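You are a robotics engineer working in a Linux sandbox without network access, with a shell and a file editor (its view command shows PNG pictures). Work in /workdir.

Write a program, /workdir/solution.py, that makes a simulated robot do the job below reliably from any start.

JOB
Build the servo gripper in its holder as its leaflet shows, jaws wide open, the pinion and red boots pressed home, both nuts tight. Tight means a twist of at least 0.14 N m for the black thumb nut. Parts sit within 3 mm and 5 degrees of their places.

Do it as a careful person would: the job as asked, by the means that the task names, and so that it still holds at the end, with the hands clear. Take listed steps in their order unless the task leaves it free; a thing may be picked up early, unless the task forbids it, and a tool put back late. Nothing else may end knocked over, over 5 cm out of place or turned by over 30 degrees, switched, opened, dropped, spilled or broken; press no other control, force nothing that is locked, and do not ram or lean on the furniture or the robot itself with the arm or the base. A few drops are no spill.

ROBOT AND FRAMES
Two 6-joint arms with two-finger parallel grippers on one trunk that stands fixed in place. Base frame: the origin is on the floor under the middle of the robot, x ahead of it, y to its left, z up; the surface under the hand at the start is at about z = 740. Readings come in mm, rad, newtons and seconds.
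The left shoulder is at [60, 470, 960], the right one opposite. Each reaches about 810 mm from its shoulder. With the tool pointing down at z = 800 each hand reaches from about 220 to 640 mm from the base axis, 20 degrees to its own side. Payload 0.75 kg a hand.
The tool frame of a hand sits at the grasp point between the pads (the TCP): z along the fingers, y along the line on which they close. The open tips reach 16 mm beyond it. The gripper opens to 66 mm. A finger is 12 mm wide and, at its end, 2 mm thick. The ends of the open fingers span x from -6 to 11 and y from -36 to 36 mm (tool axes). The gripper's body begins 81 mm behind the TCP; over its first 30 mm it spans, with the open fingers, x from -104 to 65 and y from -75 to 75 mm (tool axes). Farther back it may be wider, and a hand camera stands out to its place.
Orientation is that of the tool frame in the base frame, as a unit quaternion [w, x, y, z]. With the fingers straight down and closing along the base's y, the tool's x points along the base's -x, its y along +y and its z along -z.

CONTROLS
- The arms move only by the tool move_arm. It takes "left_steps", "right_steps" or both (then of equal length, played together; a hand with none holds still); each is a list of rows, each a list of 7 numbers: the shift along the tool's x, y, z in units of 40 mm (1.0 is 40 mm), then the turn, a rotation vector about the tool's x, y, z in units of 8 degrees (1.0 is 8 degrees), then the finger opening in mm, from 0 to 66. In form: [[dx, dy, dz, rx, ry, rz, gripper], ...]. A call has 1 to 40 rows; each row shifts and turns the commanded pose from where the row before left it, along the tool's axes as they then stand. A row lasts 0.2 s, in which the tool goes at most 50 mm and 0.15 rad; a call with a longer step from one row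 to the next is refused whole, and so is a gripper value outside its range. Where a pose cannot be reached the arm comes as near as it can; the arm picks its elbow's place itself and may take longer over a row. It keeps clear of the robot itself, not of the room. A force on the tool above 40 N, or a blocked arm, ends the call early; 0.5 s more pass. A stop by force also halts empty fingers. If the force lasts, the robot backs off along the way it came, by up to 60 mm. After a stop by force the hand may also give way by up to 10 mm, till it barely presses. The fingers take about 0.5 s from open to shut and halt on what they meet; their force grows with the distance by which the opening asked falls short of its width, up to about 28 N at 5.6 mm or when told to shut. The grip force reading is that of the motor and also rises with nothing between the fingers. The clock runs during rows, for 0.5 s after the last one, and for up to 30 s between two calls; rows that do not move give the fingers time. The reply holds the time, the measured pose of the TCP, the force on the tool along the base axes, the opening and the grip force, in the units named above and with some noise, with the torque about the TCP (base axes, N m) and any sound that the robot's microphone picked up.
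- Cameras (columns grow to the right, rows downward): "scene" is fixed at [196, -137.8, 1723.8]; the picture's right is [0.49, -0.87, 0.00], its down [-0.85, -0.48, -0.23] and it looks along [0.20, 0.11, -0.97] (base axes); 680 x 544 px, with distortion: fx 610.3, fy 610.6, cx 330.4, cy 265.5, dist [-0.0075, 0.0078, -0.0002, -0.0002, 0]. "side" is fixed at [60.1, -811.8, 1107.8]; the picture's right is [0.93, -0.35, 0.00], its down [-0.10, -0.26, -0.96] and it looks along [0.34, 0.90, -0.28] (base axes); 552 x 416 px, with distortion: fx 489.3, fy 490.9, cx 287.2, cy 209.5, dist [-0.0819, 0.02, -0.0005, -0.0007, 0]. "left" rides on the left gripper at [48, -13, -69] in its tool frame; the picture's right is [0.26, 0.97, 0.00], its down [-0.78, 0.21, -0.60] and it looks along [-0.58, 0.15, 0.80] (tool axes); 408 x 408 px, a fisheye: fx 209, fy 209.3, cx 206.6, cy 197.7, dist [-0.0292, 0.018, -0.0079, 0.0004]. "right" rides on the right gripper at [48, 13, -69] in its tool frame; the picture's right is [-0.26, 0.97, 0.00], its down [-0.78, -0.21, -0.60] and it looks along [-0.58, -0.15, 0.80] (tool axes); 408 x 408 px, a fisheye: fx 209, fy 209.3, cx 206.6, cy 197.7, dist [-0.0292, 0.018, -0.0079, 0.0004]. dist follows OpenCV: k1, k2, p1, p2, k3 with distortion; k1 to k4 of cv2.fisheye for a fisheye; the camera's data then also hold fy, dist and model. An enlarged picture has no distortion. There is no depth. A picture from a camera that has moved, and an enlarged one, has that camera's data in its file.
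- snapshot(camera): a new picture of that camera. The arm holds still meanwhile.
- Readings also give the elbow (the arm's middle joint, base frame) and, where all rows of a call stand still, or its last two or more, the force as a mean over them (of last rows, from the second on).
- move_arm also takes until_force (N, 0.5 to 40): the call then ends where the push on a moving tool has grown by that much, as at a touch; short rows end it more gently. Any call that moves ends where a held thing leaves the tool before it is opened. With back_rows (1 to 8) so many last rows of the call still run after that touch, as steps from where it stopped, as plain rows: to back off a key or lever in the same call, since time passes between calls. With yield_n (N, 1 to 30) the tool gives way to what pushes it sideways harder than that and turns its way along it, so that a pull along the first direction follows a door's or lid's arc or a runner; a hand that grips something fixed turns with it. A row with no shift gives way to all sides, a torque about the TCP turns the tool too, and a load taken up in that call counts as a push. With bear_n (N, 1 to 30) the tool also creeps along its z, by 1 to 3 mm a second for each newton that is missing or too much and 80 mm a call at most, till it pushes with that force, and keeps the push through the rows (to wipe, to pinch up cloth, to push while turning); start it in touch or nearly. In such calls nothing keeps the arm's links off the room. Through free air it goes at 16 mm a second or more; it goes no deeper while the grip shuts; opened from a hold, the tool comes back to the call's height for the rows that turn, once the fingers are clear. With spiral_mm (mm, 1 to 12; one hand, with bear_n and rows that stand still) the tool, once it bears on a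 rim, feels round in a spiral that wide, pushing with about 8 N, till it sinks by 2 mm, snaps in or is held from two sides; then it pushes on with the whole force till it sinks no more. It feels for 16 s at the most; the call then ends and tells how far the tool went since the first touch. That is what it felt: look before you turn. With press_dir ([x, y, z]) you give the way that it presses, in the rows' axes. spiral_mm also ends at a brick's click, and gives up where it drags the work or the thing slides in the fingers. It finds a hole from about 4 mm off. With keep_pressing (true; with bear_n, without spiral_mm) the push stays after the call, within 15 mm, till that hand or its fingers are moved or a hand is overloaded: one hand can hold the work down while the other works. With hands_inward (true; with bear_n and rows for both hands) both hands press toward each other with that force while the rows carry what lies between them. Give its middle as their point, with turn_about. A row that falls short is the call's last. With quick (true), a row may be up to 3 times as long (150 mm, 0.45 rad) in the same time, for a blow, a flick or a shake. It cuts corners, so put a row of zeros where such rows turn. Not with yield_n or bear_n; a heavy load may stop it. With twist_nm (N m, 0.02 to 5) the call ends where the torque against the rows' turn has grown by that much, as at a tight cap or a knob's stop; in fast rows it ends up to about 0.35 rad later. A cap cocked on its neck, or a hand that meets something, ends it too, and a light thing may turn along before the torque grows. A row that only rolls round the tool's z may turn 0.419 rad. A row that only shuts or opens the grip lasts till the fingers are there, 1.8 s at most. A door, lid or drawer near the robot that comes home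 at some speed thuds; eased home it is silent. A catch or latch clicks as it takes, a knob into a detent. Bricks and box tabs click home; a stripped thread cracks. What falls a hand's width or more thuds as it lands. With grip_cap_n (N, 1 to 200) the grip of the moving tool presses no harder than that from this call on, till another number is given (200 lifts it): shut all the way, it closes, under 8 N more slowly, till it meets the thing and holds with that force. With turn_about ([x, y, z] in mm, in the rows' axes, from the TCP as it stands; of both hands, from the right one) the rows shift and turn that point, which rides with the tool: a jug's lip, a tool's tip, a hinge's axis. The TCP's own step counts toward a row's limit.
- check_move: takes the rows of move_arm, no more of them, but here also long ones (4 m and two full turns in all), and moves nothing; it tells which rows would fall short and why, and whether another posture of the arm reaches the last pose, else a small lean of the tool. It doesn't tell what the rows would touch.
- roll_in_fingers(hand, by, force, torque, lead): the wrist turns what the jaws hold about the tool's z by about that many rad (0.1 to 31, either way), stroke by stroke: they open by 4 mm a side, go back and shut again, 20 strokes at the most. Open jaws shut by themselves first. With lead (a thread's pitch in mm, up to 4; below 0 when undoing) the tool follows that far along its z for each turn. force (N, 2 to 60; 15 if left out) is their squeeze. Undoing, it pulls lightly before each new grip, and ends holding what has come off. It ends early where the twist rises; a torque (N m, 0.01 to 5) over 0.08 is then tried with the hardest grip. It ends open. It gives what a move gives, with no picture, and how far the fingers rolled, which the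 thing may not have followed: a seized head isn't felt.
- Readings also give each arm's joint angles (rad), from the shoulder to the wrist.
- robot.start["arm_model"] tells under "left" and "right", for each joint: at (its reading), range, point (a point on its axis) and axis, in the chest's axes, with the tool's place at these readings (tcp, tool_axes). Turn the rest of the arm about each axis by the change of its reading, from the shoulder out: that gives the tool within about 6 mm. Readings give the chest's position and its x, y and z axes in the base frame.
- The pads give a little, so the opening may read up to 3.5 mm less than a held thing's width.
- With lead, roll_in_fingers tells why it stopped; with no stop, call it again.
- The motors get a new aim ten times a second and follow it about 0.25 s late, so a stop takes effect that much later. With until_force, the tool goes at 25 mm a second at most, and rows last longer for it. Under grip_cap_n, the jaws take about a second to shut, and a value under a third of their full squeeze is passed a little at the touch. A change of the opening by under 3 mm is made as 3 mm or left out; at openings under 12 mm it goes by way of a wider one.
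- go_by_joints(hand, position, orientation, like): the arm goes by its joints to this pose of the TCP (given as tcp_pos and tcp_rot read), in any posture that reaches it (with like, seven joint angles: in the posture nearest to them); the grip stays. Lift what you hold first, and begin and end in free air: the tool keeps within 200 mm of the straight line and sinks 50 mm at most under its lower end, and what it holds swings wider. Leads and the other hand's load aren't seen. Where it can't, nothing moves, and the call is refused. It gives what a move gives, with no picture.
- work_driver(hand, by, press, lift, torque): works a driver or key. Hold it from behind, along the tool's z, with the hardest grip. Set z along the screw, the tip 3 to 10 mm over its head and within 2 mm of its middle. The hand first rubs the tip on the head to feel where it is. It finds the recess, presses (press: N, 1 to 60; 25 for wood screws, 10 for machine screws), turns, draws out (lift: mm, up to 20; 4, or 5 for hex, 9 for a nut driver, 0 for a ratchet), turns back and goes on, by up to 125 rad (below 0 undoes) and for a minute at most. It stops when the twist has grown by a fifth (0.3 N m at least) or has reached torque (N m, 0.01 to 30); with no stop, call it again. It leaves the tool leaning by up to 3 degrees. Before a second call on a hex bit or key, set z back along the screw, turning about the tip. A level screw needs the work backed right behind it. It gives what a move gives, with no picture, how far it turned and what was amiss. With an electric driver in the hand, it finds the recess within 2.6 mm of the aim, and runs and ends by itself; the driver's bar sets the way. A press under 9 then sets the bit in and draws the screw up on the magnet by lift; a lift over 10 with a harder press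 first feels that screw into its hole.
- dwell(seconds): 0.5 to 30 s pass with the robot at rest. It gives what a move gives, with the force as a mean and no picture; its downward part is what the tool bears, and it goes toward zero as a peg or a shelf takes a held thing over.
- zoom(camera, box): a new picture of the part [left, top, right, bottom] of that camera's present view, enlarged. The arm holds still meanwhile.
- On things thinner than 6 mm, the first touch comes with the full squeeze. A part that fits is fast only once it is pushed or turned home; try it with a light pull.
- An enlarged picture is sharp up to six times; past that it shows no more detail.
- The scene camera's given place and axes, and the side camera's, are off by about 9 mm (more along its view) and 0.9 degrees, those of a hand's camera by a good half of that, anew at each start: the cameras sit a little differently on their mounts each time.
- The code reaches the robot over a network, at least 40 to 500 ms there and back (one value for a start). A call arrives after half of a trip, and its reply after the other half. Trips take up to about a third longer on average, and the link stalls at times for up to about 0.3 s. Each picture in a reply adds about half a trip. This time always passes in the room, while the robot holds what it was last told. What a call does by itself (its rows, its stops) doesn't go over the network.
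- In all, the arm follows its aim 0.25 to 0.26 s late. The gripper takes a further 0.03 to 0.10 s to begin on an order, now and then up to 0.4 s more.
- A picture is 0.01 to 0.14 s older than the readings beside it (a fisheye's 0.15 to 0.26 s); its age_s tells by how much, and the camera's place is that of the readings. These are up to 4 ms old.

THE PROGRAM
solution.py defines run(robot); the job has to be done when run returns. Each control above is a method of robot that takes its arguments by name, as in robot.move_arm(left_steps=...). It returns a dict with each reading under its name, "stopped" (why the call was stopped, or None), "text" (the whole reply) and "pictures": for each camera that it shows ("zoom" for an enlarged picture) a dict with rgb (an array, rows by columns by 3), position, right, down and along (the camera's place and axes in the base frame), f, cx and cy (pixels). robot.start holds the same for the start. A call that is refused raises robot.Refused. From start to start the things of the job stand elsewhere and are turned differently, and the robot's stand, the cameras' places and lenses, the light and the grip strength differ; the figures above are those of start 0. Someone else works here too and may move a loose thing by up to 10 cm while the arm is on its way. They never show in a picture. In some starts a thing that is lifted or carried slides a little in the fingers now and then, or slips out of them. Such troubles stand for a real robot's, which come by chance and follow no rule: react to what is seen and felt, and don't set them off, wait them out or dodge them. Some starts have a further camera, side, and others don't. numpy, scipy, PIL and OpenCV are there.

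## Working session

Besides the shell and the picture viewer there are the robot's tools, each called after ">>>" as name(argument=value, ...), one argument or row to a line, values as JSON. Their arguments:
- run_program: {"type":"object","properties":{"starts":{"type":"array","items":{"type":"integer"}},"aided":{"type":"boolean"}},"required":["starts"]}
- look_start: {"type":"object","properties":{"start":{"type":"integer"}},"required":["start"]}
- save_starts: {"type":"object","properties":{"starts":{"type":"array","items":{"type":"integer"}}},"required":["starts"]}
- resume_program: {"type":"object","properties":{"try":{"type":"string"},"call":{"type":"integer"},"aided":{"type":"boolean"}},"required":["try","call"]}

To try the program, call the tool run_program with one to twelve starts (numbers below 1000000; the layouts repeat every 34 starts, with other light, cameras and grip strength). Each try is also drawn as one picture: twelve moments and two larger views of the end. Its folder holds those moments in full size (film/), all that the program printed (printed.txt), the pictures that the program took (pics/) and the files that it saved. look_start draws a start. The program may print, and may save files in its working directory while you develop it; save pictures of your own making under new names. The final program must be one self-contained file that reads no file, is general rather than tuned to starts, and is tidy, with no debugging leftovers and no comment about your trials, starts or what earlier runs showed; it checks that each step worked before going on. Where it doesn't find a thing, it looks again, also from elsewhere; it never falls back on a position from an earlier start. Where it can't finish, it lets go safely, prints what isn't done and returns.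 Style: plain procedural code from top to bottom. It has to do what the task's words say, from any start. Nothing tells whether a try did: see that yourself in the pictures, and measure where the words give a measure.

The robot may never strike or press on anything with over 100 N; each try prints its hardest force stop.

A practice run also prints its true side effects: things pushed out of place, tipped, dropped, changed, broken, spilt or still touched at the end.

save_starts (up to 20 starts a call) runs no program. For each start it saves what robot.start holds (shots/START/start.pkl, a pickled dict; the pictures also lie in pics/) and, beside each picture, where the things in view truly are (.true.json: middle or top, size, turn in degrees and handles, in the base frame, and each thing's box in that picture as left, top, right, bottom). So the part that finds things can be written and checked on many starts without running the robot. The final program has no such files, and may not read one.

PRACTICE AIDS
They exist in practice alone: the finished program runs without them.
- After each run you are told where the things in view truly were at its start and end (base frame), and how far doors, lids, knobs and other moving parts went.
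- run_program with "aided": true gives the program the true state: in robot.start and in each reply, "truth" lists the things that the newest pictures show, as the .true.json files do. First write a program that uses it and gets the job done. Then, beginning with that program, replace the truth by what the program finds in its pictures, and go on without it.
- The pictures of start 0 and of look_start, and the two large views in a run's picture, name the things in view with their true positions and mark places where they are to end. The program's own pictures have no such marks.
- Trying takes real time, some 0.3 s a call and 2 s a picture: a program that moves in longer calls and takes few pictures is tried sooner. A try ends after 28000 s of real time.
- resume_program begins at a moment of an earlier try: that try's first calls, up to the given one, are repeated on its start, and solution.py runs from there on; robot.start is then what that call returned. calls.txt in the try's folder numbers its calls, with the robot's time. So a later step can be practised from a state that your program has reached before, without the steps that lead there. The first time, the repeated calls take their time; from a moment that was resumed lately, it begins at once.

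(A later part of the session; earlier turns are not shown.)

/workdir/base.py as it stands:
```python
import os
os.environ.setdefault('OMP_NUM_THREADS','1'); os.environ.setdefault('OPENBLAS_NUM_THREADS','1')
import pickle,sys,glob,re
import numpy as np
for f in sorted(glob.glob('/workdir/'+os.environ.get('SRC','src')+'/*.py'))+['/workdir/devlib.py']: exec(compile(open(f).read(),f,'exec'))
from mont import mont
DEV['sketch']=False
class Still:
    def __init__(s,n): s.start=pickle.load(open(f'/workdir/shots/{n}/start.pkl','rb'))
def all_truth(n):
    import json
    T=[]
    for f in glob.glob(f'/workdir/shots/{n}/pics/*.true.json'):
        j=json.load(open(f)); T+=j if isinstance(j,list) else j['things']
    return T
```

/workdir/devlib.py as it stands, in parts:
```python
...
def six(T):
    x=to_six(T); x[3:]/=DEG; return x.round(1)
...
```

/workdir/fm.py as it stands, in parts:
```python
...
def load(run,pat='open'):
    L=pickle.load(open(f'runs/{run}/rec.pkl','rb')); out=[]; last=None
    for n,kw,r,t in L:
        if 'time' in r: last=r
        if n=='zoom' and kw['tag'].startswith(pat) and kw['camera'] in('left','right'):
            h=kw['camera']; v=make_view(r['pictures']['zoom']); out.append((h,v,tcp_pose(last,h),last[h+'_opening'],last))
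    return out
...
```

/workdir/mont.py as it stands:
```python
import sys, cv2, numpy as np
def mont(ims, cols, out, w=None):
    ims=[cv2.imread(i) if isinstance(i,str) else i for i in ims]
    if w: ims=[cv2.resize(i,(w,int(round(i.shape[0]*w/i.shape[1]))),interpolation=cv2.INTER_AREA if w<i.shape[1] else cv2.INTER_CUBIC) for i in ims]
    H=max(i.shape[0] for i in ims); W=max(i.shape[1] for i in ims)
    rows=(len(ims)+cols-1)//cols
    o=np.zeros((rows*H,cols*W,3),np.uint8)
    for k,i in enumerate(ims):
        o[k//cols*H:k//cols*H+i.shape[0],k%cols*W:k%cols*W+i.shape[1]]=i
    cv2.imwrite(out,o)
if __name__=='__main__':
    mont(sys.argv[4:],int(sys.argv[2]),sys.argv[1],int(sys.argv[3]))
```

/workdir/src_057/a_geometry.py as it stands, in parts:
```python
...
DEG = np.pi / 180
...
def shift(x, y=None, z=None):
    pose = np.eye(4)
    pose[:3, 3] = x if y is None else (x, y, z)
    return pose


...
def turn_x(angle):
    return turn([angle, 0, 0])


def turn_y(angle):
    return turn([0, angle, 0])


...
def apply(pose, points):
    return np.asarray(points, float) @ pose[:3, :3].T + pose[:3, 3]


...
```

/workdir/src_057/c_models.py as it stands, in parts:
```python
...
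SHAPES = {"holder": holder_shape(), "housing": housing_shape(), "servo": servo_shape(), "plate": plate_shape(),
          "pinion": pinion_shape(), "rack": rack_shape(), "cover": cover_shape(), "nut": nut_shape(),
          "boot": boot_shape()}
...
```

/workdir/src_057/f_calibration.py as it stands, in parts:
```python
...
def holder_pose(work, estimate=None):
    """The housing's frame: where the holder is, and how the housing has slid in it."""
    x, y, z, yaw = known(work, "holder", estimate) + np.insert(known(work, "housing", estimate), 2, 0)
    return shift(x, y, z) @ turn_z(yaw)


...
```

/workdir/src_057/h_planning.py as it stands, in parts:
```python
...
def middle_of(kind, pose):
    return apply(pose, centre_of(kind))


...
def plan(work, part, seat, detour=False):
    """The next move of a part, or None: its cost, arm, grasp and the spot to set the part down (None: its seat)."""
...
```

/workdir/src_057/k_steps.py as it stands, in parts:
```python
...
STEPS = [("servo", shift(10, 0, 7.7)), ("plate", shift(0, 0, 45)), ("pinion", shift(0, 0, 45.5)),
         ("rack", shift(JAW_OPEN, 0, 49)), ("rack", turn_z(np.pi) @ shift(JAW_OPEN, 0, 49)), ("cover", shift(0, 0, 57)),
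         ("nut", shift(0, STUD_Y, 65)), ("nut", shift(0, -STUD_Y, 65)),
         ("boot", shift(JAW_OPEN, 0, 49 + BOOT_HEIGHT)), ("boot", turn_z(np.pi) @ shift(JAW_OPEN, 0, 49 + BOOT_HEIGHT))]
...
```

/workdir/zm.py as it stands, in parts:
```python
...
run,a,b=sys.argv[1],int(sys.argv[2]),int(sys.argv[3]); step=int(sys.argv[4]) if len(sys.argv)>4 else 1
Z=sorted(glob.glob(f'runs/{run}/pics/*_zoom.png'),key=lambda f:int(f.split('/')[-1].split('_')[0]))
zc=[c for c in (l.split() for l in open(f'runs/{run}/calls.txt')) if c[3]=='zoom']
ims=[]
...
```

```bash
cd /workdir && grep -h -E " pushed .*" runs/05[0-6]_start*/log.txt | grep -E "83[0-9]\.0\]" | sed -E 's/\[\(\[//; ' | awk '{print $4,$5,$6}' | awk '{printf "%.1f %s\n",$1,$2}' | sort -n | uniq -c | head -60; grep -l -E "83[2-9]\.0\], " runs/05*_start*/log.txt; grep -n -E "pushed|snap" runs/*_start461/log.txt | cut -c1-260
```

```text
      1 -1.6 'snap'
      6 -1.5 'snap'
      5 -1.3 'snap'
      5 -1.2 'snap'
      7 -1.1 'snap'
      4 -1.0 'snap'
     11 -0.9 'snap'
      7 -0.8 'snap'
      8 -0.7 'snap'
     13 -0.6 'snap'
     10 -0.5 'snap'
      6 -0.4 'snap'
     12 -0.3 'snap'
      7 -0.2 'snap'
      7 -0.1 'snap'
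      5 0.0 'snap'
      5 0.1 'snap'
      3 0.2 'snap'
      1 0.3 'snap'
      5 0.4 'snap'
      2 0.6 'snap'
      1 0.7 'snap'
      1 0.9 'snap'
      1 1.1 'snap'
      1 1.6 'snap'
runs/050_start322/log.txt
runs/050_start341/log.txt
runs/050_start343/log.txt
runs/050_start345/log.txt
runs/050_start346/log.txt
runs/050_start348/log.txt
runs/050_start350/log.txt
runs/050_start352/log.txt
runs/050_start354/log.txt
runs/050_start355/log.txt
runs/050_start357/log.txt
runs/050_start358/log.txt
runs/051_start357/log.txt
runs/051_start376/log.txt
runs/051_start378/log.txt
runs/051_start381/log.txt
runs/051_start383/log.txt
runs/051_start387/log.txt
runs/051_start391/log.txt
runs/051_start395/log.txt
runs/051_start397/log.txt
runs/051_start399/log.txt
runs/051_start402/log.txt
runs/052_start385/log.txt
runs/052_start409/log.txt
runs/052_start410/log.txt
runs/052_start411/log.txt
runs/052_start413/log.txt
runs/052_start414/log.txt
runs/052_start416/log.txt
runs/052_start418/log.txt
runs/052_start420/log.txt
runs/052_start422/log.txt
runs/052_start423/log.txt
runs/052_start424/log.txt
runs/053_start442/log.txt
runs/053_start460/log.txt
runs/053_start461/log.txt
runs/053_start462/log.txt
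runs/053_start464/log.txt
runs/053_start466/log.txt
runs/053_start468/log.txt
runs/053_start469/log.txt
runs/053_start470/log.txt
runs/053_start471/log.txt
runs/053_start472/log.txt
runs/055_start473/log.txt
runs/055_start485/log.txt
runs/055_start486/log.txt
runs/055_start487/log.txt
runs/055_start488/log.txt
runs/055_start489/log.txt
runs/055_start490/log.txt
runs/055_start491/log.txt
runs/055_start492/log.txt
runs/055_start493/log.txt
runs/055_start494/log.txt
runs/055_start496/log.txt
runs/056_start497/log.txt
runs/056_start498/log.txt
runs/056_start499/log.txt
runs/056_start500/log.txt
runs/056_start501/log.txt
runs/056_start502/log.txt
runs/056_start503/log.txt
runs/056_start504/log.txt
runs/056_start505/log.txt
runs/056_start506/log.txt
220:220 339 TEXT heard: snap
221:220 339 pressed 16 [-0.1 -0.2 41.3] [-10.1 -7.6 21. ] 'snap'
1240:1784 2498 TEXT heard: snap
1243:1786 2501 pressed 10 [39.1 0.4 107.2] [-9.2 -7.6 13.3] 'snap'
1244:1787 2502 pressed 15 [39. 0.8 106.9] [7.9 7.7 21.9] 'snap'
1245:1788 2503 pressed 20 [39.5 0.4 106.8] [7.3 6. 27.9] 'snap'
1246:1791 2507 pushed 1.072467479113243 'snap' [([570.0, -104.0, 749.0], -153.0, 90, [740.0, 759.0]), ([585.0, -45.0, 833.0], -90.0, 0, [821.0, 845.0])]
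1331:1885 2646 TEXT heard: snap
1332:1885 2646 pressed 10 [-40.9 0.9 105.5] [11. -9. 17.8] 'snap'
1333:1886 2647 pressed 15 [-43.6 1. 105.1] [-11.4 10.3 19.3] 'snap'
1334:1887 2649 pressed 20 [-46.1 0.9 104.4] [-4.6 3.6 26.7] 'snap'
1335:1890 2652 pushed -1.2722215863387873 'snap' [([585.0, 35.0, 831.0], 91.0, 0, [819.0, 843.0]), ([585.0, -43.0, 833.0], -90.0, 0, [821.0, 845.0])]
```

```bash
cd /workdir && awk '{t=$2; if (t-p>14) print $1,p,t,$4; p=t}' runs/057_start509/calls.txt | tr '\n' '|' | cut -c1-1500; echo; python3 zm.py 057_start509 345 560 2; sed -n 150,244p src/k_steps.py
```

```text
391 700.5 715.2 move_arm|395 719.9 754.2 move_arm|


def stands_upright(work, arm, seat):
    """Whether the held part is still in line with its seat; one that catches on a rim turns in the fingers."""
    return np.linalg.norm(seat_miss(work, arm, seat)[3:5]) < 12 * DEG


def bring_over(work, arm, seat):
    """Bring the held part close over its seat. Gives the seat, turned as the hand needs it; None if it can't go in."""
    kind, (cost, pose) = arm["holds"]["kind"], hold_for(work, arm, holder_pose(work) @ seat)
    if cost > 29:
        return None
    angles = stroke_range(work, arm, lifted(pose, 5), arm["grasp"], 3.0) if kind == "nut" else []
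    seat = inverse(holder_pose(work)) @ pose @ turn_z(angles[len(angles) // 4] if len(angles) else 0)
    travel(work, arm, over_seat(work, arm, seat, ENTRY[kind] + 22))
    if not look_again(work, arm, seat, 2.5, 4):
        return None
    if kind == "boot":
        jaw_place(work, arm["hand"], seat)
        seat = seat_now(work, kind, seat)
    sink(work, arm, over_seat(work, arm, seat, ENTRY[kind]), (11,), arm["in hand"][:3, 3])
    return seat if look_again(work, arm, seat, 0.6, 1) else None


def peck(work, arm, seat, offset):
    """One try to get the held part started in its seat, so far off the seat's axis. Tells whether it went in."""
    kind, point = arm["holds"]["kind"], arm["in hand"][:3, 3]
    pose = over_seat(work, arm, shift(*offset, 0) @ seat, ENTRY[kind])
    take_aim(work, arm, pose, point, *FITS[kind])
    arm["bound"] = True
    for depth in (3.5, 6.0) if kind == "nut" else (3.5, 6.0, None):
        if depth:
            swing_by(work, arm, miss(work, arm, pose, point)[0][2] - depth, point)
        else:
            rub(work, arm, pose, point, FITS[kind][1])
        note("peck", offset, depth, six(from_six(seat_miss(work, arm, lifted(seat, ENTRY[kind])))), arm["force"].round())  #D
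        if miss(work, arm, pose, point)[0][2] > ENTERED[kind]:
            return True
    return kind == "nut"


def feel_distance(work, arm, seat):
    """The camera judges poorly how far off a held nut is. Its known height as it rests on the stud tells better."""
    height = seat_miss(work, arm, seat)[2]
    sight = middle_of("nut", arm["in hand"]) - true_mount(work, arm)[:3, 3]
    felt = sight * (np.clip(height, *NUT_ON_STUD) - height) / (true_tool(work, arm)[2, :3] @ sight)
    if np.linalg.norm(felt) < 4:
        arm["felt"], arm["in hand"] = arm["felt"] + felt, shift(felt) @ arm["in hand"]
    note("felt", felt.round(1), "height %.1f" % height)  #D


def slide_down(work, arm, seat):
    """Lower a part that has gone in for as far as it slides. Gives its height over the seat."""
    kind, point = arm["holds"]["kind"], arm["in hand"][:3, 3]
    height, stalls = seat_miss(work, arm, seat)[2], 0
    while height > 0.3 and stalls < 3:
        before = height
        nudge(work, arm, over_seat(work, arm, seat, max(height - 6, -3.5)), point)
        height = seat_miss(work, arm, seat)[2]
        note("slid", six(from_six(seat_miss(work, arm, seat))), arm["force"].round())  #D
        if before - height < 1.5 and height < (6 if kind == "boot" else 2.5):
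            break
        if before - height < 1.5:
            rub(work, arm, over_seat(work, arm, seat, 0), point, FITS[kind][1], 4.0)
            height, stalls = seat_miss(work, arm, seat)[2], stalls + 1
            note("rubbed", six(from_six(seat_miss(work, arm, seat))), arm["force"].round())  #D
    return height


def draw_out(work, arm, seat):
    """Lift the held part clear of its seat again."""
    kind, point = arm["holds"]["kind"], arm["in hand"][:3, 3]
    ease_off(work, arm)
    height = seat_miss(work, arm, seat)[2]
    pose = over_seat(work, arm, seat, height) if stands_upright(work, arm, seat) else true_tool(work, arm)
    for up in np.arange(6, ENTRY[kind] - height, 6):
        nudge(work, arm, lifted(pose, up), point)
    swing_by(work, arm, ENTRY[kind] + 5 - seat_miss(work, arm, seat)[2], point)
    arm["bound"] = False


def lower_in(work, arm, seat):
    """Get the held part into its seat. Tells whether it went down far enough."""
    kind = arm["holds"]["kind"]
    for offset in OFFSETS:
        sink(work, arm, over_seat(work, arm, seat, ENTRY[kind]), (5,), arm["in hand"][:3, 3])
        entered = peck(work, arm, seat, offset)
        housing_touched(work)
        peek(work, "peck")  #D
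        if entered:
            look_again(work, arm, seat, 0.6, 1.5)
            entered = stands_upright(work, arm, seat)
        if entered and kind == "nut":
            feel_distance(work, arm, seat)
            entered = np.hypot(*seat_miss(work, arm, seat)[:2]) < 1.4
            note("on the stud", entered, six(from_six(seat_miss(work, arm, seat))), truth("nut"))  #D
```

View /workdir/v/a.png

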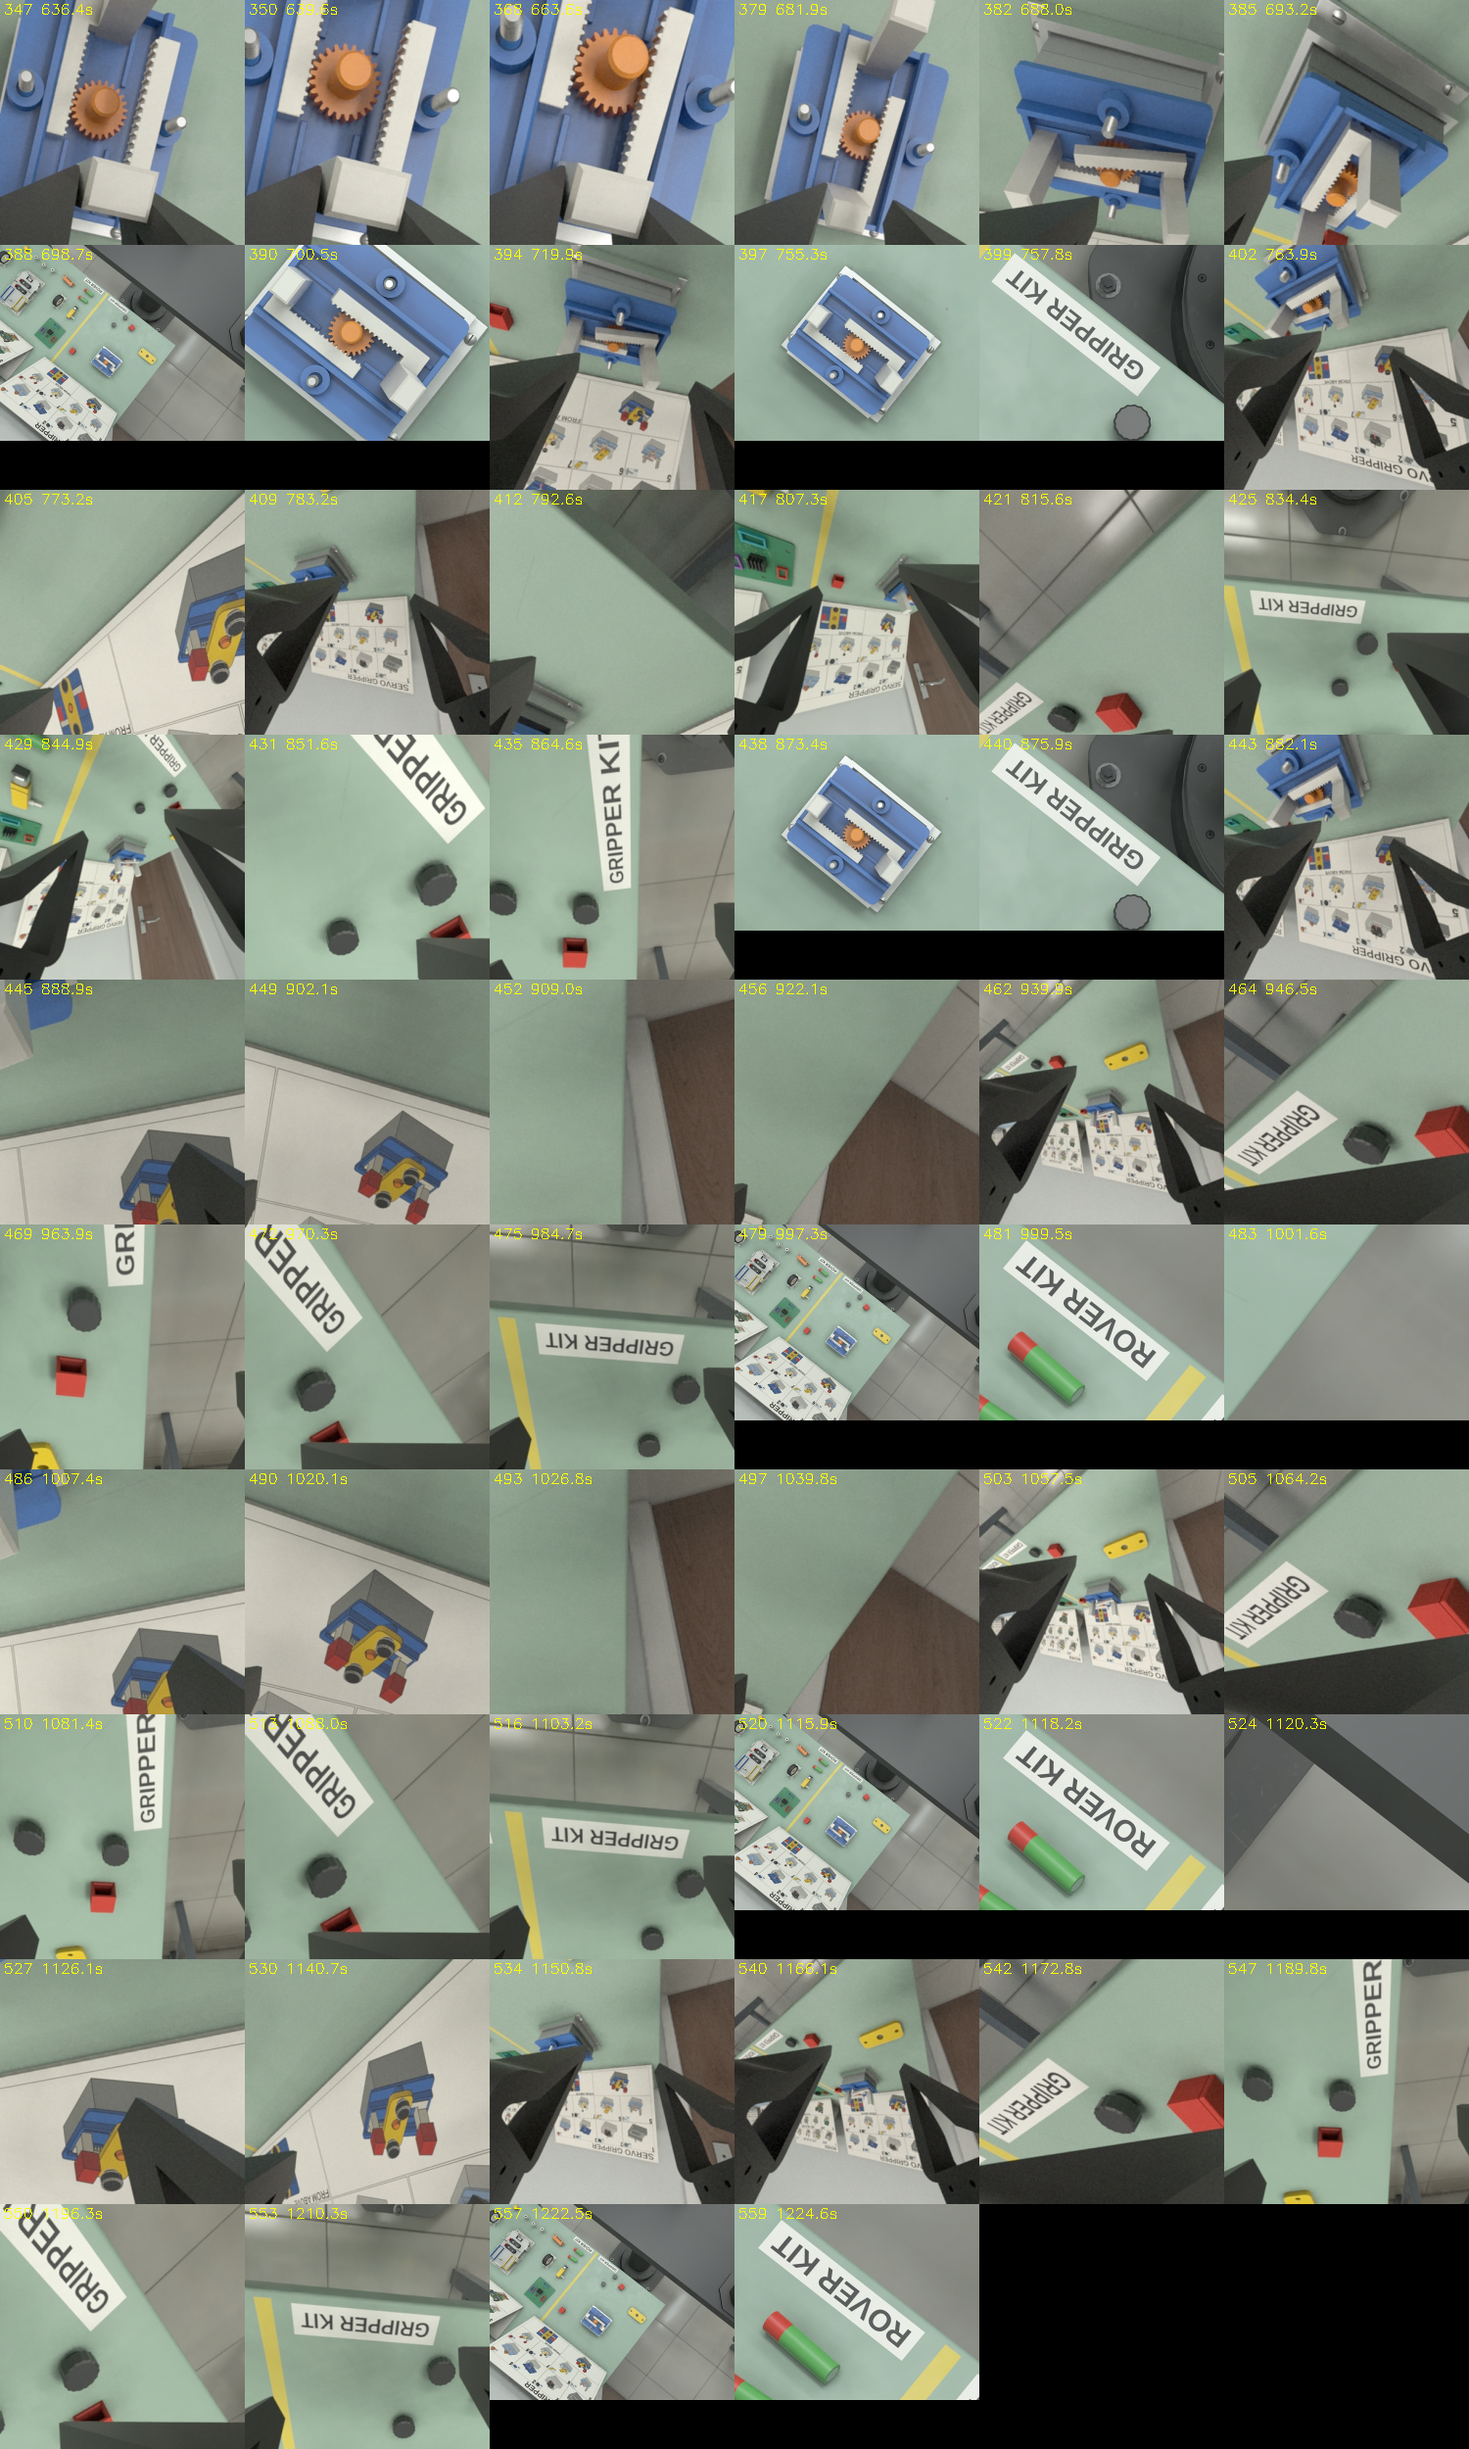

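```bash
cd /workdir && sed -n 120,214p src/h_planning.py; sed -n 245,331p src/h_planning.py; grep -n "def confirm_seated" -A22 src/k_steps.py; grep -n "def is_seated" -A10 src/k_steps.py;  sed -n 1,34p src/k_steps.py; sed -n 368,400p runs/057_start509/calls.txt | tr '\n' '|'
```

```text
    works = (room > 0.2) & (reach < UPPER_ARM + FOREARM - 1) & (from_body > -15)
    if not lenient:
        works &= (room > 1) & (reach < SAFE_REACH + 6) & (from_body > 0)
        works &= (bend > 0.25) & (np.abs(joints[..., 3]) < 1.8)
    excess = np.maximum([(reach - 550) / 28, (0.6 - bend) / 0.3, (3 - room) / 1.5, (25 - from_body) / 20], 0)
    return np.where(works, np.sum(excess ** 2, axis=0), np.inf)


def obstacles(work, but=None, fixtures=True):
    """Everything that stands on the table, as bodies in the room."""
    kit = placed(holder_pose(work), built_bodies(work, but)) + loose_bodies(work, but)
    return kit + work["fixtures"] if fixtures else kit


def swept(points, heights):
    return np.vstack([points + height * UP for height in heights])


def crowding_cost(work, bodies, own, pose, opening, room=HAND_ROOM):
    """How near the hand comes to things on its way down to the pose; infinite where it would touch."""
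    over_table = apply(pose, HAND_CORNERS)[:, 2].min() - table_height(work)
    if over_table < 10 or abs(pose[2, 1]) > 0.75:
        return np.inf
    fingers = swept(apply(pose, finger_points(opening)), (0, 5, 11, 25))
    if fingers[:, 2].min() < table_height(work) + 0.5 or clearance([own], fingers, 2) < 1.2:
        return np.inf
    finger_room = clearance(bodies, fingers, 5)
    hand_room = clearance(bodies + [own], swept(apply(pose, HAND_POINTS), (0, 30)), 25) if finger_room > 0.9 else 0
    if hand_room < room:
        return np.inf
    return (((25 - hand_room) / 12) ** 2 + ((5 - finger_room) / 3.5) ** 2
            + (max(60 - over_table, 0) / 35) ** 2 + (pose[2, 1] / 0.3) ** 2)


def best_hold(work, arm, kind, pose, grasp, bodies, gap, lenient=False, room=HAND_ROOM, may_turn=True):
    """The cheapest way to hold a part at a pose by a grasp: its cost, and the pose as it is then turned.

    Lenient, it gives the least bad one where a planned hold has just ceased to work.
    """
    turned = pose @ (TURNS[kind] if may_turn else TURNS[kind][:1])
    tools = turned @ grasp["pose"]
    costs, best = posture_cost(arm, tools, lenient) + TURN_COST * (np.arange(len(tools)) > 0), (np.inf, pose)
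    for failed in work["failed"]:
        if failed["kind"] == kind and failed["hand"] == arm["hand"]:
            costs += FAILURE_COST * np.all(np.abs(tools - failed["tool"]) < [0.3, 0.3, 0.3, 15], axis=(1, 2))
    for k in np.argsort(costs):
        if costs[k] >= best[0]:
            break
        crowding = crowding_cost(work, bodies, (SHAPES[kind], pose), tools[k], grasp["width"] + 2 * gap, room)
        cost = costs[k] + (min(crowding, 30) if lenient else crowding)
        best = (cost, turned[k]) if cost < best[0] else best
    return best


def centre_of(kind):
    return (SHAPES[kind]["low"] + SHAPES[kind]["high"]) / 2


def middle_of(kind, pose):
    return apply(pose, centre_of(kind))


def apart(kind, pose, other):
    """The shift and the turn from one pose of a part to another, as small as its symmetry lets them be."""
    turned = inverse(pose) @ other @ TURNS[kind]
    return to_six(turned[np.argmax(np.trace(turned, axis1=1, axis2=2))])


def resting(work, kind, pose):
    """The pose, moved up or down onto the table."""
    return lifted(pose, table_height(work) - apply(pose, SHAPES[kind]["corners"])[:, 2].min())


def laid_flat(work, kind, pose):
    """The pose, set level on the table if it nearly lies so on one of its sides; else None."""
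    normals = hull_planes(apply(pose, SHAPES[kind]["corners"]))[:, :3]
    own_axes = np.vstack([pose[:3, :3].T, -pose[:3, :3].T])
    for sides in (own_axes, normals):
        down = sides[np.argmin(sides[:, 2])]
        level = about(shift(middle_of(kind, pose)), turn(np.cross(UP, down))) @ pose
        if down[2] < -np.cos(6 * DEG) and abs(resting(work, kind, level)[2, 3] - level[2, 3]) < 3.5:
            return resting(work, kind, level)
    return None


def lying_at(work, kind, place, rests, step):
    """Poses of a part that rests with its middle over a place, turned by every step of so many degrees."""
    poses = []
    for rest in rests:
        period = 360 / SYMMETRY[kind] if abs(rest[2, 2]) > 0.99 else 360
        for angle in np.arange(0, period if period > 30 else 1, step) * DEG:
            poses.append(resting(work, kind, shift(*place[:2], 0) @ turn_z(angle) @ rest @ shift(-centre_of(kind))))
    return poses


def pick_costs(work, part):
    """The hold costs of a part where it lies; where it is hard to get at, also with less room than is usual."""
    as_it_came = abs((part["pose"] @ inverse(RESTS[part["kind"]][0]))[2, 2]) > 0.99
    uses = ("build", "move", "askew") if as_it_came else ("build", "move")
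    costs = np.inf
    for gap, room, more in APPROACHES:
        if np.min(costs) > more + 1:
            costs = np.minimum(costs, hold_costs(work, part, part["pose"], gap, uses, more > 0, room) + more)
    return costs


def rests_for(work, part):
    """The ways to set a part down: those of its kind, and as it lies."""
    flat, rests = laid_flat(work, part["kind"], part["pose"]), RESTS[part["kind"]]
    if flat is None or any(flat[2, :3] @ rest[2, :3] > 0.99 for rest in rests):
        return rests
    return [*rests, shift(-flat[:3, 3]) @ flat]


def spot_costs(work, part):
    """Poses in which to set the part down, and for each the hold costs as if nothing stood near it."""
    kind, grasps = part["kind"], GRASPS[part["kind"]]
    tools = TURNS[kind][:, None] @ np.array([grasp["pose"] for grasp in grasps])
    places, spots, costs = free_places(work, part), [], []
    for index, rest in enumerate(rests_for(work, part)):
        own = (SHAPES[kind], resting(work, kind, rest))
        alone = np.array([[crowding_cost(work, [], own, own[1] @ tool, grasp["width"] + 2 * APPROACH_GAP)
                           for tool, grasp in zip(row, grasps)] for row in tools]) + 2.0 * (index > 0)
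        works = alone < np.inf
        for spot in (spot for place in places for spot in lying_at(work, kind, place, [rest], 30)):
            each = np.array([alone] * len(HANDS))
            each[:, works] += [posture_cost(arm, spot @ tools[works]) for arm in work["arms"].values()]
            spots.append(spot)
            costs.append(each.min(axis=1).ravel())
    return spots, np.array(costs)


def cheapest_route(at_part, at_spots, at_seat, for_moving):
    """The cost of the cheapest way to the seat, its first hold, and its pairs of spot and hold on the way."""
    holding, lying = [at_seat], []
    for _ in range(3):
        lying.append((at_spots + holding[-1]).min(axis=1))
        holding.append((at_spots + lying[-1][:, None]).min(axis=0) + for_moving)
    totals = at_part + np.array(holding)
    stops, first = np.unravel_index(np.argmin(totals), totals.shape)
    route, hold = [], first
    for left in reversed(range(stops)):
        spot = np.argmin(at_spots[:, hold] + lying[left])
        route.append((spot, hold))
        hold = np.argmin(at_spots[spot] + holding[left])
        route.append((spot, hold))
    return totals.min(), first, route


def plan(work, part, seat, detour=False):
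    """The next move of a part, or None: its cost, arm, grasp and the spot to set the part down (None: its seat)."""
    holds = holds_for(work, part)
    own = np.array([grasp["cost"] for _, grasp in holds])
    at_part, at_seat = pick_costs(work, part), hold_costs(work, part, seat, RELEASE_GAP, ("build",)) + own
    if at_seat.min() == np.inf:
        at_seat = hold_costs(work, part, seat, RELEASE_GAP, ("build",), lenient=True) + own
    direct = at_part + at_seat + 100 * detour
    best = (direct.min(), *holds[np.argmin(direct)], None)
    if at_seat.min() + DETOUR_COST < best[0] and at_part.min() < np.inf:
        spots, at_spots = spot_costs(work, part)
        bodies, checked = obstacles(work, but=part), set()
        for _ in range(300 if spots else 0):
            cost, first, route = cheapest_route(at_part, at_spots, at_seat, DETOUR_COST + own / 2)
            if detour and not route:
                at_seat = np.where(np.arange(len(holds)) == first, np.inf, at_seat)
                continue
            if cost >= best[0] - 0.7:
                break
            for spot, hold in set(route) - checked:
                arm, grasp = holds[hold]
                among_others = best_hold(work, arm, part["kind"], spots[spot], grasp, bodies, APPROACH_GAP)[0]
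                more = max(among_others - at_spots[spot, hold], 0)
                at_spots[spot, hold] += more
                cost += more
            checked |= set(route)
            if cost < best[0]:
                best = (cost, *holds[first], spots[route[0][0]])
                legs = len(route) // 2  #D
    note("plan", part["kind"], "part %.1f seat %.1f direct %.1f best %.1f" % (at_part.min(), at_seat.min(), direct.min(), best[0]), best[1]["hand"], best[2]["use"], describe(best[2]), None if best[3] is None else (legs, six(best[3])))  #D
    return best if best[0] < 100 else None


90:def confirm_seated(work, arm, part):
91-    """Like look_at_seated. Where the first view has the part off its seat, two more views have their say."""
92-    offs = [look_at_seated(work, arm["hand"], part)]
93-    for swing in () if is_seated(part["kind"], offs[0]) else (35, -35):
94-        camera = go_and_look(work, (holder_pose(work) @ part["seat"])[:3, 3], swing, 100)
95-        offs.append(look_at_seated(work, camera, part) if camera else None)
96-    seen = [off for off in offs if off is not None]
97-    return np.median(seen, axis=0) if len(seen) > len(offs) / 2 else None
98-
99-
100-def jaw_parts(work, seat):
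101-    """The rack and the boot that are built in on the seat's side."""
102-    return [part for part in work["parts"] if part["state"] == "built" and part["kind"] in ("rack", "boot")
103-            and part["seat"][0, 3] * seat[0, 3] > 0]
104-
105-
106-def jaw_place(work, camera, seat, places=()):
107-    """Look how far out the jaw on the seat's side has slid, and keep that in mind. Gives how far, or None.
108-
109-    It counts only if it is seen near where it was, or near one of the given places.
110-    """
111-    parts = sorted(jaw_parts(work, seat), key=lambda part: part["kind"])
112-    way, was = parts[0]["seat"][0, [0, 3]]
76:def is_seated(kind, off):
77-    """Whether a part that lies so far off its seat is in it, if not yet pressed or screwed home or slid open."""
78-    if off is None:
79-        return False
80-    along = 14 if kind in ("rack", "boot") else 2.8
81-    turned = abs(off[5]) if SYMMETRY[kind] <= 2 else 0
82-    return (abs(off[0]) < along and abs(off[1]) < 2.8 and -4 < off[2] < STANDS_HIGH[kind]
83-            and max(np.hypot(*off[3:5]), turned) < LEANS[kind] * DEG)
84-
85-
86-def lies_flat(off):
# ---------------------------------------------------------------------------
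# Building in
# ---------------------------------------------------------------------------

JAW_OPEN, BOOT_HEIGHT = 39.6, 29.6

# How far from the housing's middle a jaw is looked for, since a touch slides it inward.
JAW_PLACES = (20, 25, 30, 35, 40)

# How high over its seat a nut stands on its stud: with the stud's tip in its hole, and on its rim.
NUT_ON_STUD = (6.2, 7.1)

# The leaflet's steps in their order, with each part's seat in the housing's frame.
STEPS = [("servo", shift(10, 0, 7.7)), ("plate", shift(0, 0, 45)), ("pinion", shift(0, 0, 45.5)),
         ("rack", shift(JAW_OPEN, 0, 49)), ("rack", turn_z(np.pi) @ shift(JAW_OPEN, 0, 49)), ("cover", shift(0, 0, 57)),
         ("nut", shift(0, STUD_Y, 65)), ("nut", shift(0, -STUD_Y, 65)),
         ("boot", shift(JAW_OPEN, 0, 49 + BOOT_HEIGHT)), ("boot", turn_z(np.pi) @ shift(JAW_OPEN, 0, 49 + BOOT_HEIGHT))]

# For each kind: how high over its seat it first touches, how far it has to sink from there to be in,
# and how high and at how many degrees it may stand once it is let go.
ENTRY = {"servo": 25.5, "plate": 28, "pinion": 4.5, "rack": 9, "cover": 16, "nut": 8, "boot": 20.5}
ENTERED = {kind: 4.2 for kind in ENTRY} | {"pinion": 2.6}
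STANDS_HIGH = {kind: 2.8 for kind in ENTRY} | {"plate": 5.5, "pinion": 4.5, "nut": 9.5, "boot": 14}
LEANS = {kind: 4.5 for kind in ENTRY} | {"plate": 8, "nut": 9, "boot": 9}

# Where the fingertips may press a part home, and with how many newtons, one after the other.
PRESS_POINTS = {kind: [(0, 0, SHAPES[kind]["high"][2])] for kind in ("pinion", "boot")}
PRESS_POINTS["plate"] = [(x, y, 4) for x in (-26, 26) for y in (-STUD_Y, 0, STUD_Y)]
PRESS_FORCES = {kind: (10, 15, 20, 24, 28, 31) for kind in PRESS_POINTS} | {"plate": (8, 12)}

# For each kind: how truly it has to be aimed in mm, and how far from its middle that still counts.
FITS = {"servo": (0.3, 20), "plate": (0.25, 33), "pinion": (0.25, 12), "rack": (0.3, 35), "cover": (0.25, 33),
        "nut": (0.25, 0), "boot": (0.5, 10)}
OFFSETS = [(0, 0), (0, 0), (0.8, 0), (-0.8, 0), (0, 0.8), (0, -0.8), (1.1, 1.1), (-1.1, -1.1), (1.1, -1.1), (-1.1, 1.1)]
368 663.6 s zoom|369 664.2 s zoom|370 666.1 s move_arm|371 671.8 s move_arm|372 673.1 s move_arm|373 674.2 s move_arm|374 675.3 s move_arm|375 676.7 s move_arm|376 678.0 s move_arm|377 679.3 s move_arm|378 681.5 s move_arm|379 681.9 s zoom|380 682.7 s zoom|381 687.7 s move_arm|382 688.0 s zoom|383 688.9 s zoom|384 692.9 s move_arm|385 693.2 s zoom|386 694.1 s zoom|387 698.3 s move_arm|388 698.7 s zoom|389 699.4 s zoom|390 700.5 s zoom|391 715.2 s move_arm|392 715.5 s zoom|393 719.6 s move_arm|394 719.9 s zoom|395 754.2 s move_arm|396 754.5 s zoom|397 755.3 s zoom|398 756.7 s zoom|399 757.8 s zoom|400 758.7 s zoom|
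```

```bash
cd /workdir && python3 - <<'EOF'
import glob,cv2,numpy as np
from mont import mont
run='057_start509'
Z=sorted(glob.glob(f'runs/{run}/pics/*_zoom.png'),key=lambda f:int(f.split('/')[-1].split('_')[0]))
zc=[c for c in (l.split() for l in open(f'runs/{run}/calls.txt')) if c[3]=='zoom']
ims=[]
for f,c in zip(Z,zc):
    if 350<=int(c[0])<=394 and int(c[0]) not in (388,):
        print(c[0],f.split('/')[-1],end='; ')
        im=cv2.imread(f); im=(255*(im/255)**.7).astype(np.uint8); s=370/max(im.shape[:2]); im=cv2.resize(im,None,fx=s,fy=s,interpolation=cv2.INTER_AREA)
        cv2.putText(im,'%s %ss'%(c[0],c[1]),(3,14),0,.5,(0,255,255),1); ims.append(im)
mont(ims,4,'v/a.png')
EOF
```

```text
350 396_zoom.png; 351 397_zoom.png; 368 415_zoom.png; 369 416_zoom.png; 379 426_zoom.png; 380 427_zoom.png; 382 430_zoom.png; 383 431_zoom.png; 385 433_zoom.png; 386 434_zoom.png; 389 437_zoom.png; 390 438_zoom.png; 392 440_zoom.png; 394 442_zoom.png; 
```

View /workdir/v/a.png

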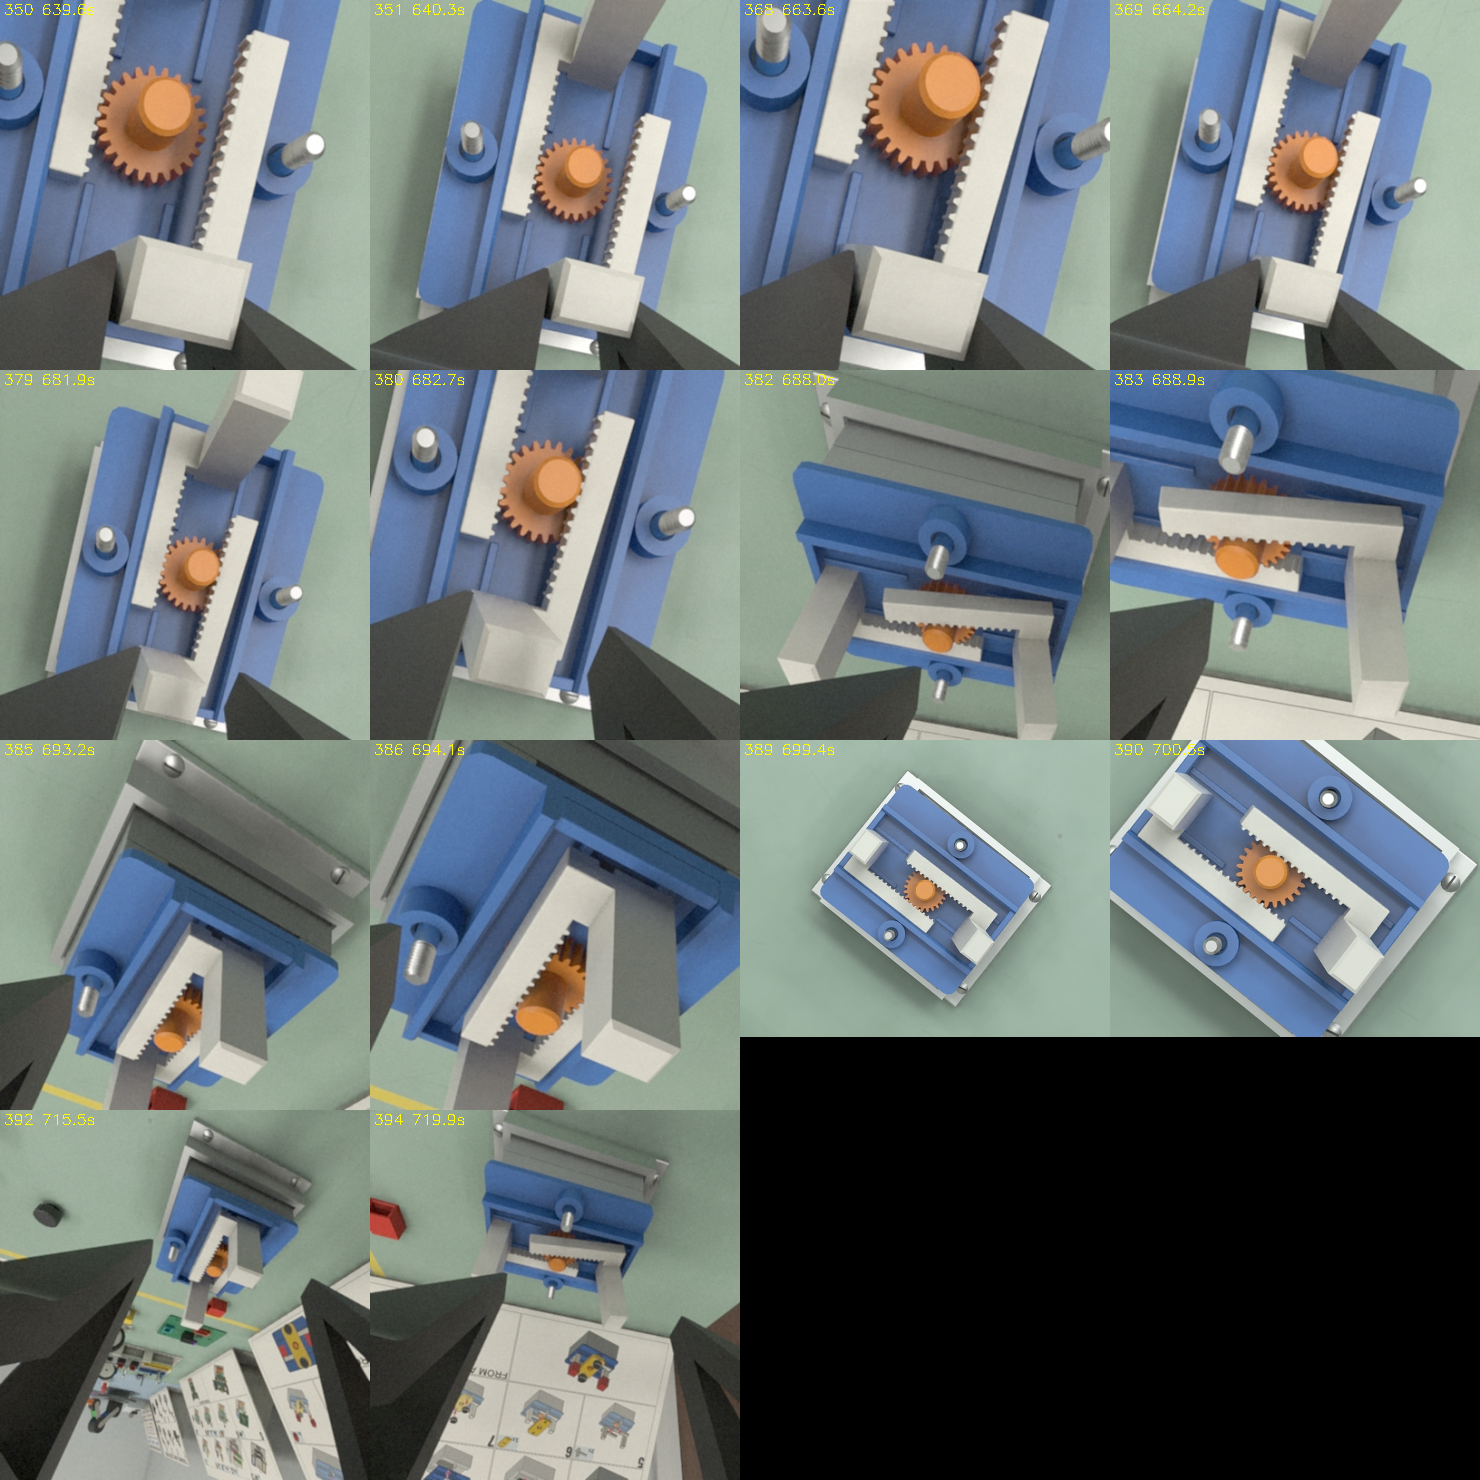

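```bash
cd /workdir && grep -n "def take_view" -A32 src/*.py | cut -d- -f3- | head -50; cat runs/057_start509/pics/438_zoom.json | head -c 900; cat > t116.py <<'EOF'
import sys; sys.path.insert(0,'/workdir')
from base import *
import base, time
work=pickle.load(open('/workdir/runs/056_start509/state_344.pkl','rb'))
racks=[p for p in work['parts'] if p['kind']=='rack']
part=[p for p in racks if p['state']=='loose'][0]
print([six(p['seat']) for p in racks if p['state']=='built'])
seat=STEPS[4][1]
for pitch,roll in ((12,0),(12,6),(12,-6),(15,10),(15,-10),(8,0)):
    part['pose']=holder_pose(work)@seat@shift(-2,0,1.5)@turn_y(pitch*DEG)@turn_x(roll*DEG)
    c=apply(part['pose'],SHAPES['rack']['corners'])
    t=time.time()
    r=base.plan(work,part,holder_pose(work)@seat)
    print(pitch,roll,middle_of('rack',part['pose']).round(),((c.min(0)+c.max(0))/2).round(), r is not None,'%.1f s'%(time.time()-t))
EOF
cd /tmp/t115 && python3 /workdir/t116.py | cut -c1-220
```

```text
src/f_calibration.py:123:def take_view(work, camera, points=None, margin=8.0):
    """An enlarged picture that holds the given points of the room, or all that the camera sees."""
    lens, arm = work["lenses"][camera], work["arms"].get(camera)
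    view = {"camera": camera, "pose": lens["pose"], "joints": arm["joints"] if arm else None}
    border = 60 if arm else 0
    low, high = np.array([border, border]), np.array(lens["size"]) - border
    if points is not None:
        points = apply(inverse(true_camera(work, view)), points)
        sideways = np.linalg.norm(points[:, :2], axis=1, keepdims=True) + 1e-9
        angle = np.arctan2(sideways, points[:, 2:])
        pixels = points[:, :2] / sideways * lens["f"] * (angle if arm else np.tan(np.minimum(angle, 1.4)))
        pixels = np.clip(pixels + lens["centre"], low, high)
        half = np.maximum(np.ptp(pixels, axis=0) / 2 + margin * lens["f"] / np.linalg.norm(points, axis=1).mean(), 34)
        middle = np.clip((pixels.min(axis=0) + pixels.max(axis=0)) / 2, low + 34, high - 34)
        low, high = np.maximum(middle - half, low), np.minimum(middle + half, high)
    picture = work["robot"].zoom(camera=camera, box=[int(v) for v in (*low, *high)])["pictures"]["zoom"]
    view.update(make_view(picture), pose=camera_pose(picture))
    if arm:
        loosen(work, arm, arm["joints"])
    return view


def placed(pose, bodies):
    return [(shape, pose @ own) for shape, own in bodies]


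def refine(work, view, bodies, pose_for, play, screens=(), least=0.4):
    """Fit bodies whose pose before the camera follows from the estimate, and learn from the fit."""
    estimate, doubt = work["estimate"], work["doubt"]
    pose = pose_for(estimate)
    back = inverse(pose)
    slopes = np.column_stack([to_six(back @ pose_for(estimate + step)) / 1e-4 for step in np.eye(len(estimate)) * 1e-4])
    expected = slopes @ doubt @ slopes.T + play
{"position": [486.3, 69.6, 1719.8], "right": [-0.6285, 0.7778, 0.0], "down": [0.7755, 0.6266, -0.0773], "along": [-0.0601, -0.0486, -0.997], "f": 4688.4, "cx": 583.7, "cy": -236.3, "age_s": 0.035}[array([40.3,  0. , 49. ,  0. ,  0. ,  0. ])]
0 0 plan rack part 0.0 seat 0.6 direct 0.6 best 0.6 left build at [0. 0. 26.] z [-0.5 0. -0.87] x [-0.87 0. 0.5 ] None
12 0 [529.  61. 818.] [529.  61. 813.] True 1.2 s
0 0 plan rack part 0.1 seat 0.6 direct 0.8 best 0.8 left build at [0. 0. 26.] z [-0.5 0. -0.87] x [-0.87 0. 0.5 ] None
12 6 [532.  61. 819.] [532.  61. 813.] True 1.0 s
0 0 plan rack part 0.1 seat 0.6 direct 0.7 best 0.7 left build at [0. 0. 26.] z [-0.5 0. -0.87] x [-0.87 0. 0.5 ] None
12 -6 [527.  60. 817.] [529.  60. 812.] True 1.2 s
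0 0 plan rack part 0.3 seat 0.6 direct 1.3 best 1.3 left build at [0. 0. 27.] z [-0.57 0. -0.82] x [-0.82 0. 0.57] None
15 10 [534.  62. 820.] [534.  62. 812.] True 1.0 s
0 0 plan rack part 0.3 seat 0.6 direct 0.9 best 0.9 left build at [0. 0. 26.] z [-0.5 0. -0.87] x [-0.87 0. 0.5 ] None
15 -10 [525.  62. 818.] [529.  62. 811.] True 1.2 s
0 0 plan rack part 0.0 seat 0.6 direct 0.6 best 0.6 left build at [0. 0. 26.] z [-0.5 0. -0.87] x [-0.87 0. 0.5 ] None
8 0 [529.  59. 817.] [529.  59. 813.] True 1.9 s
```

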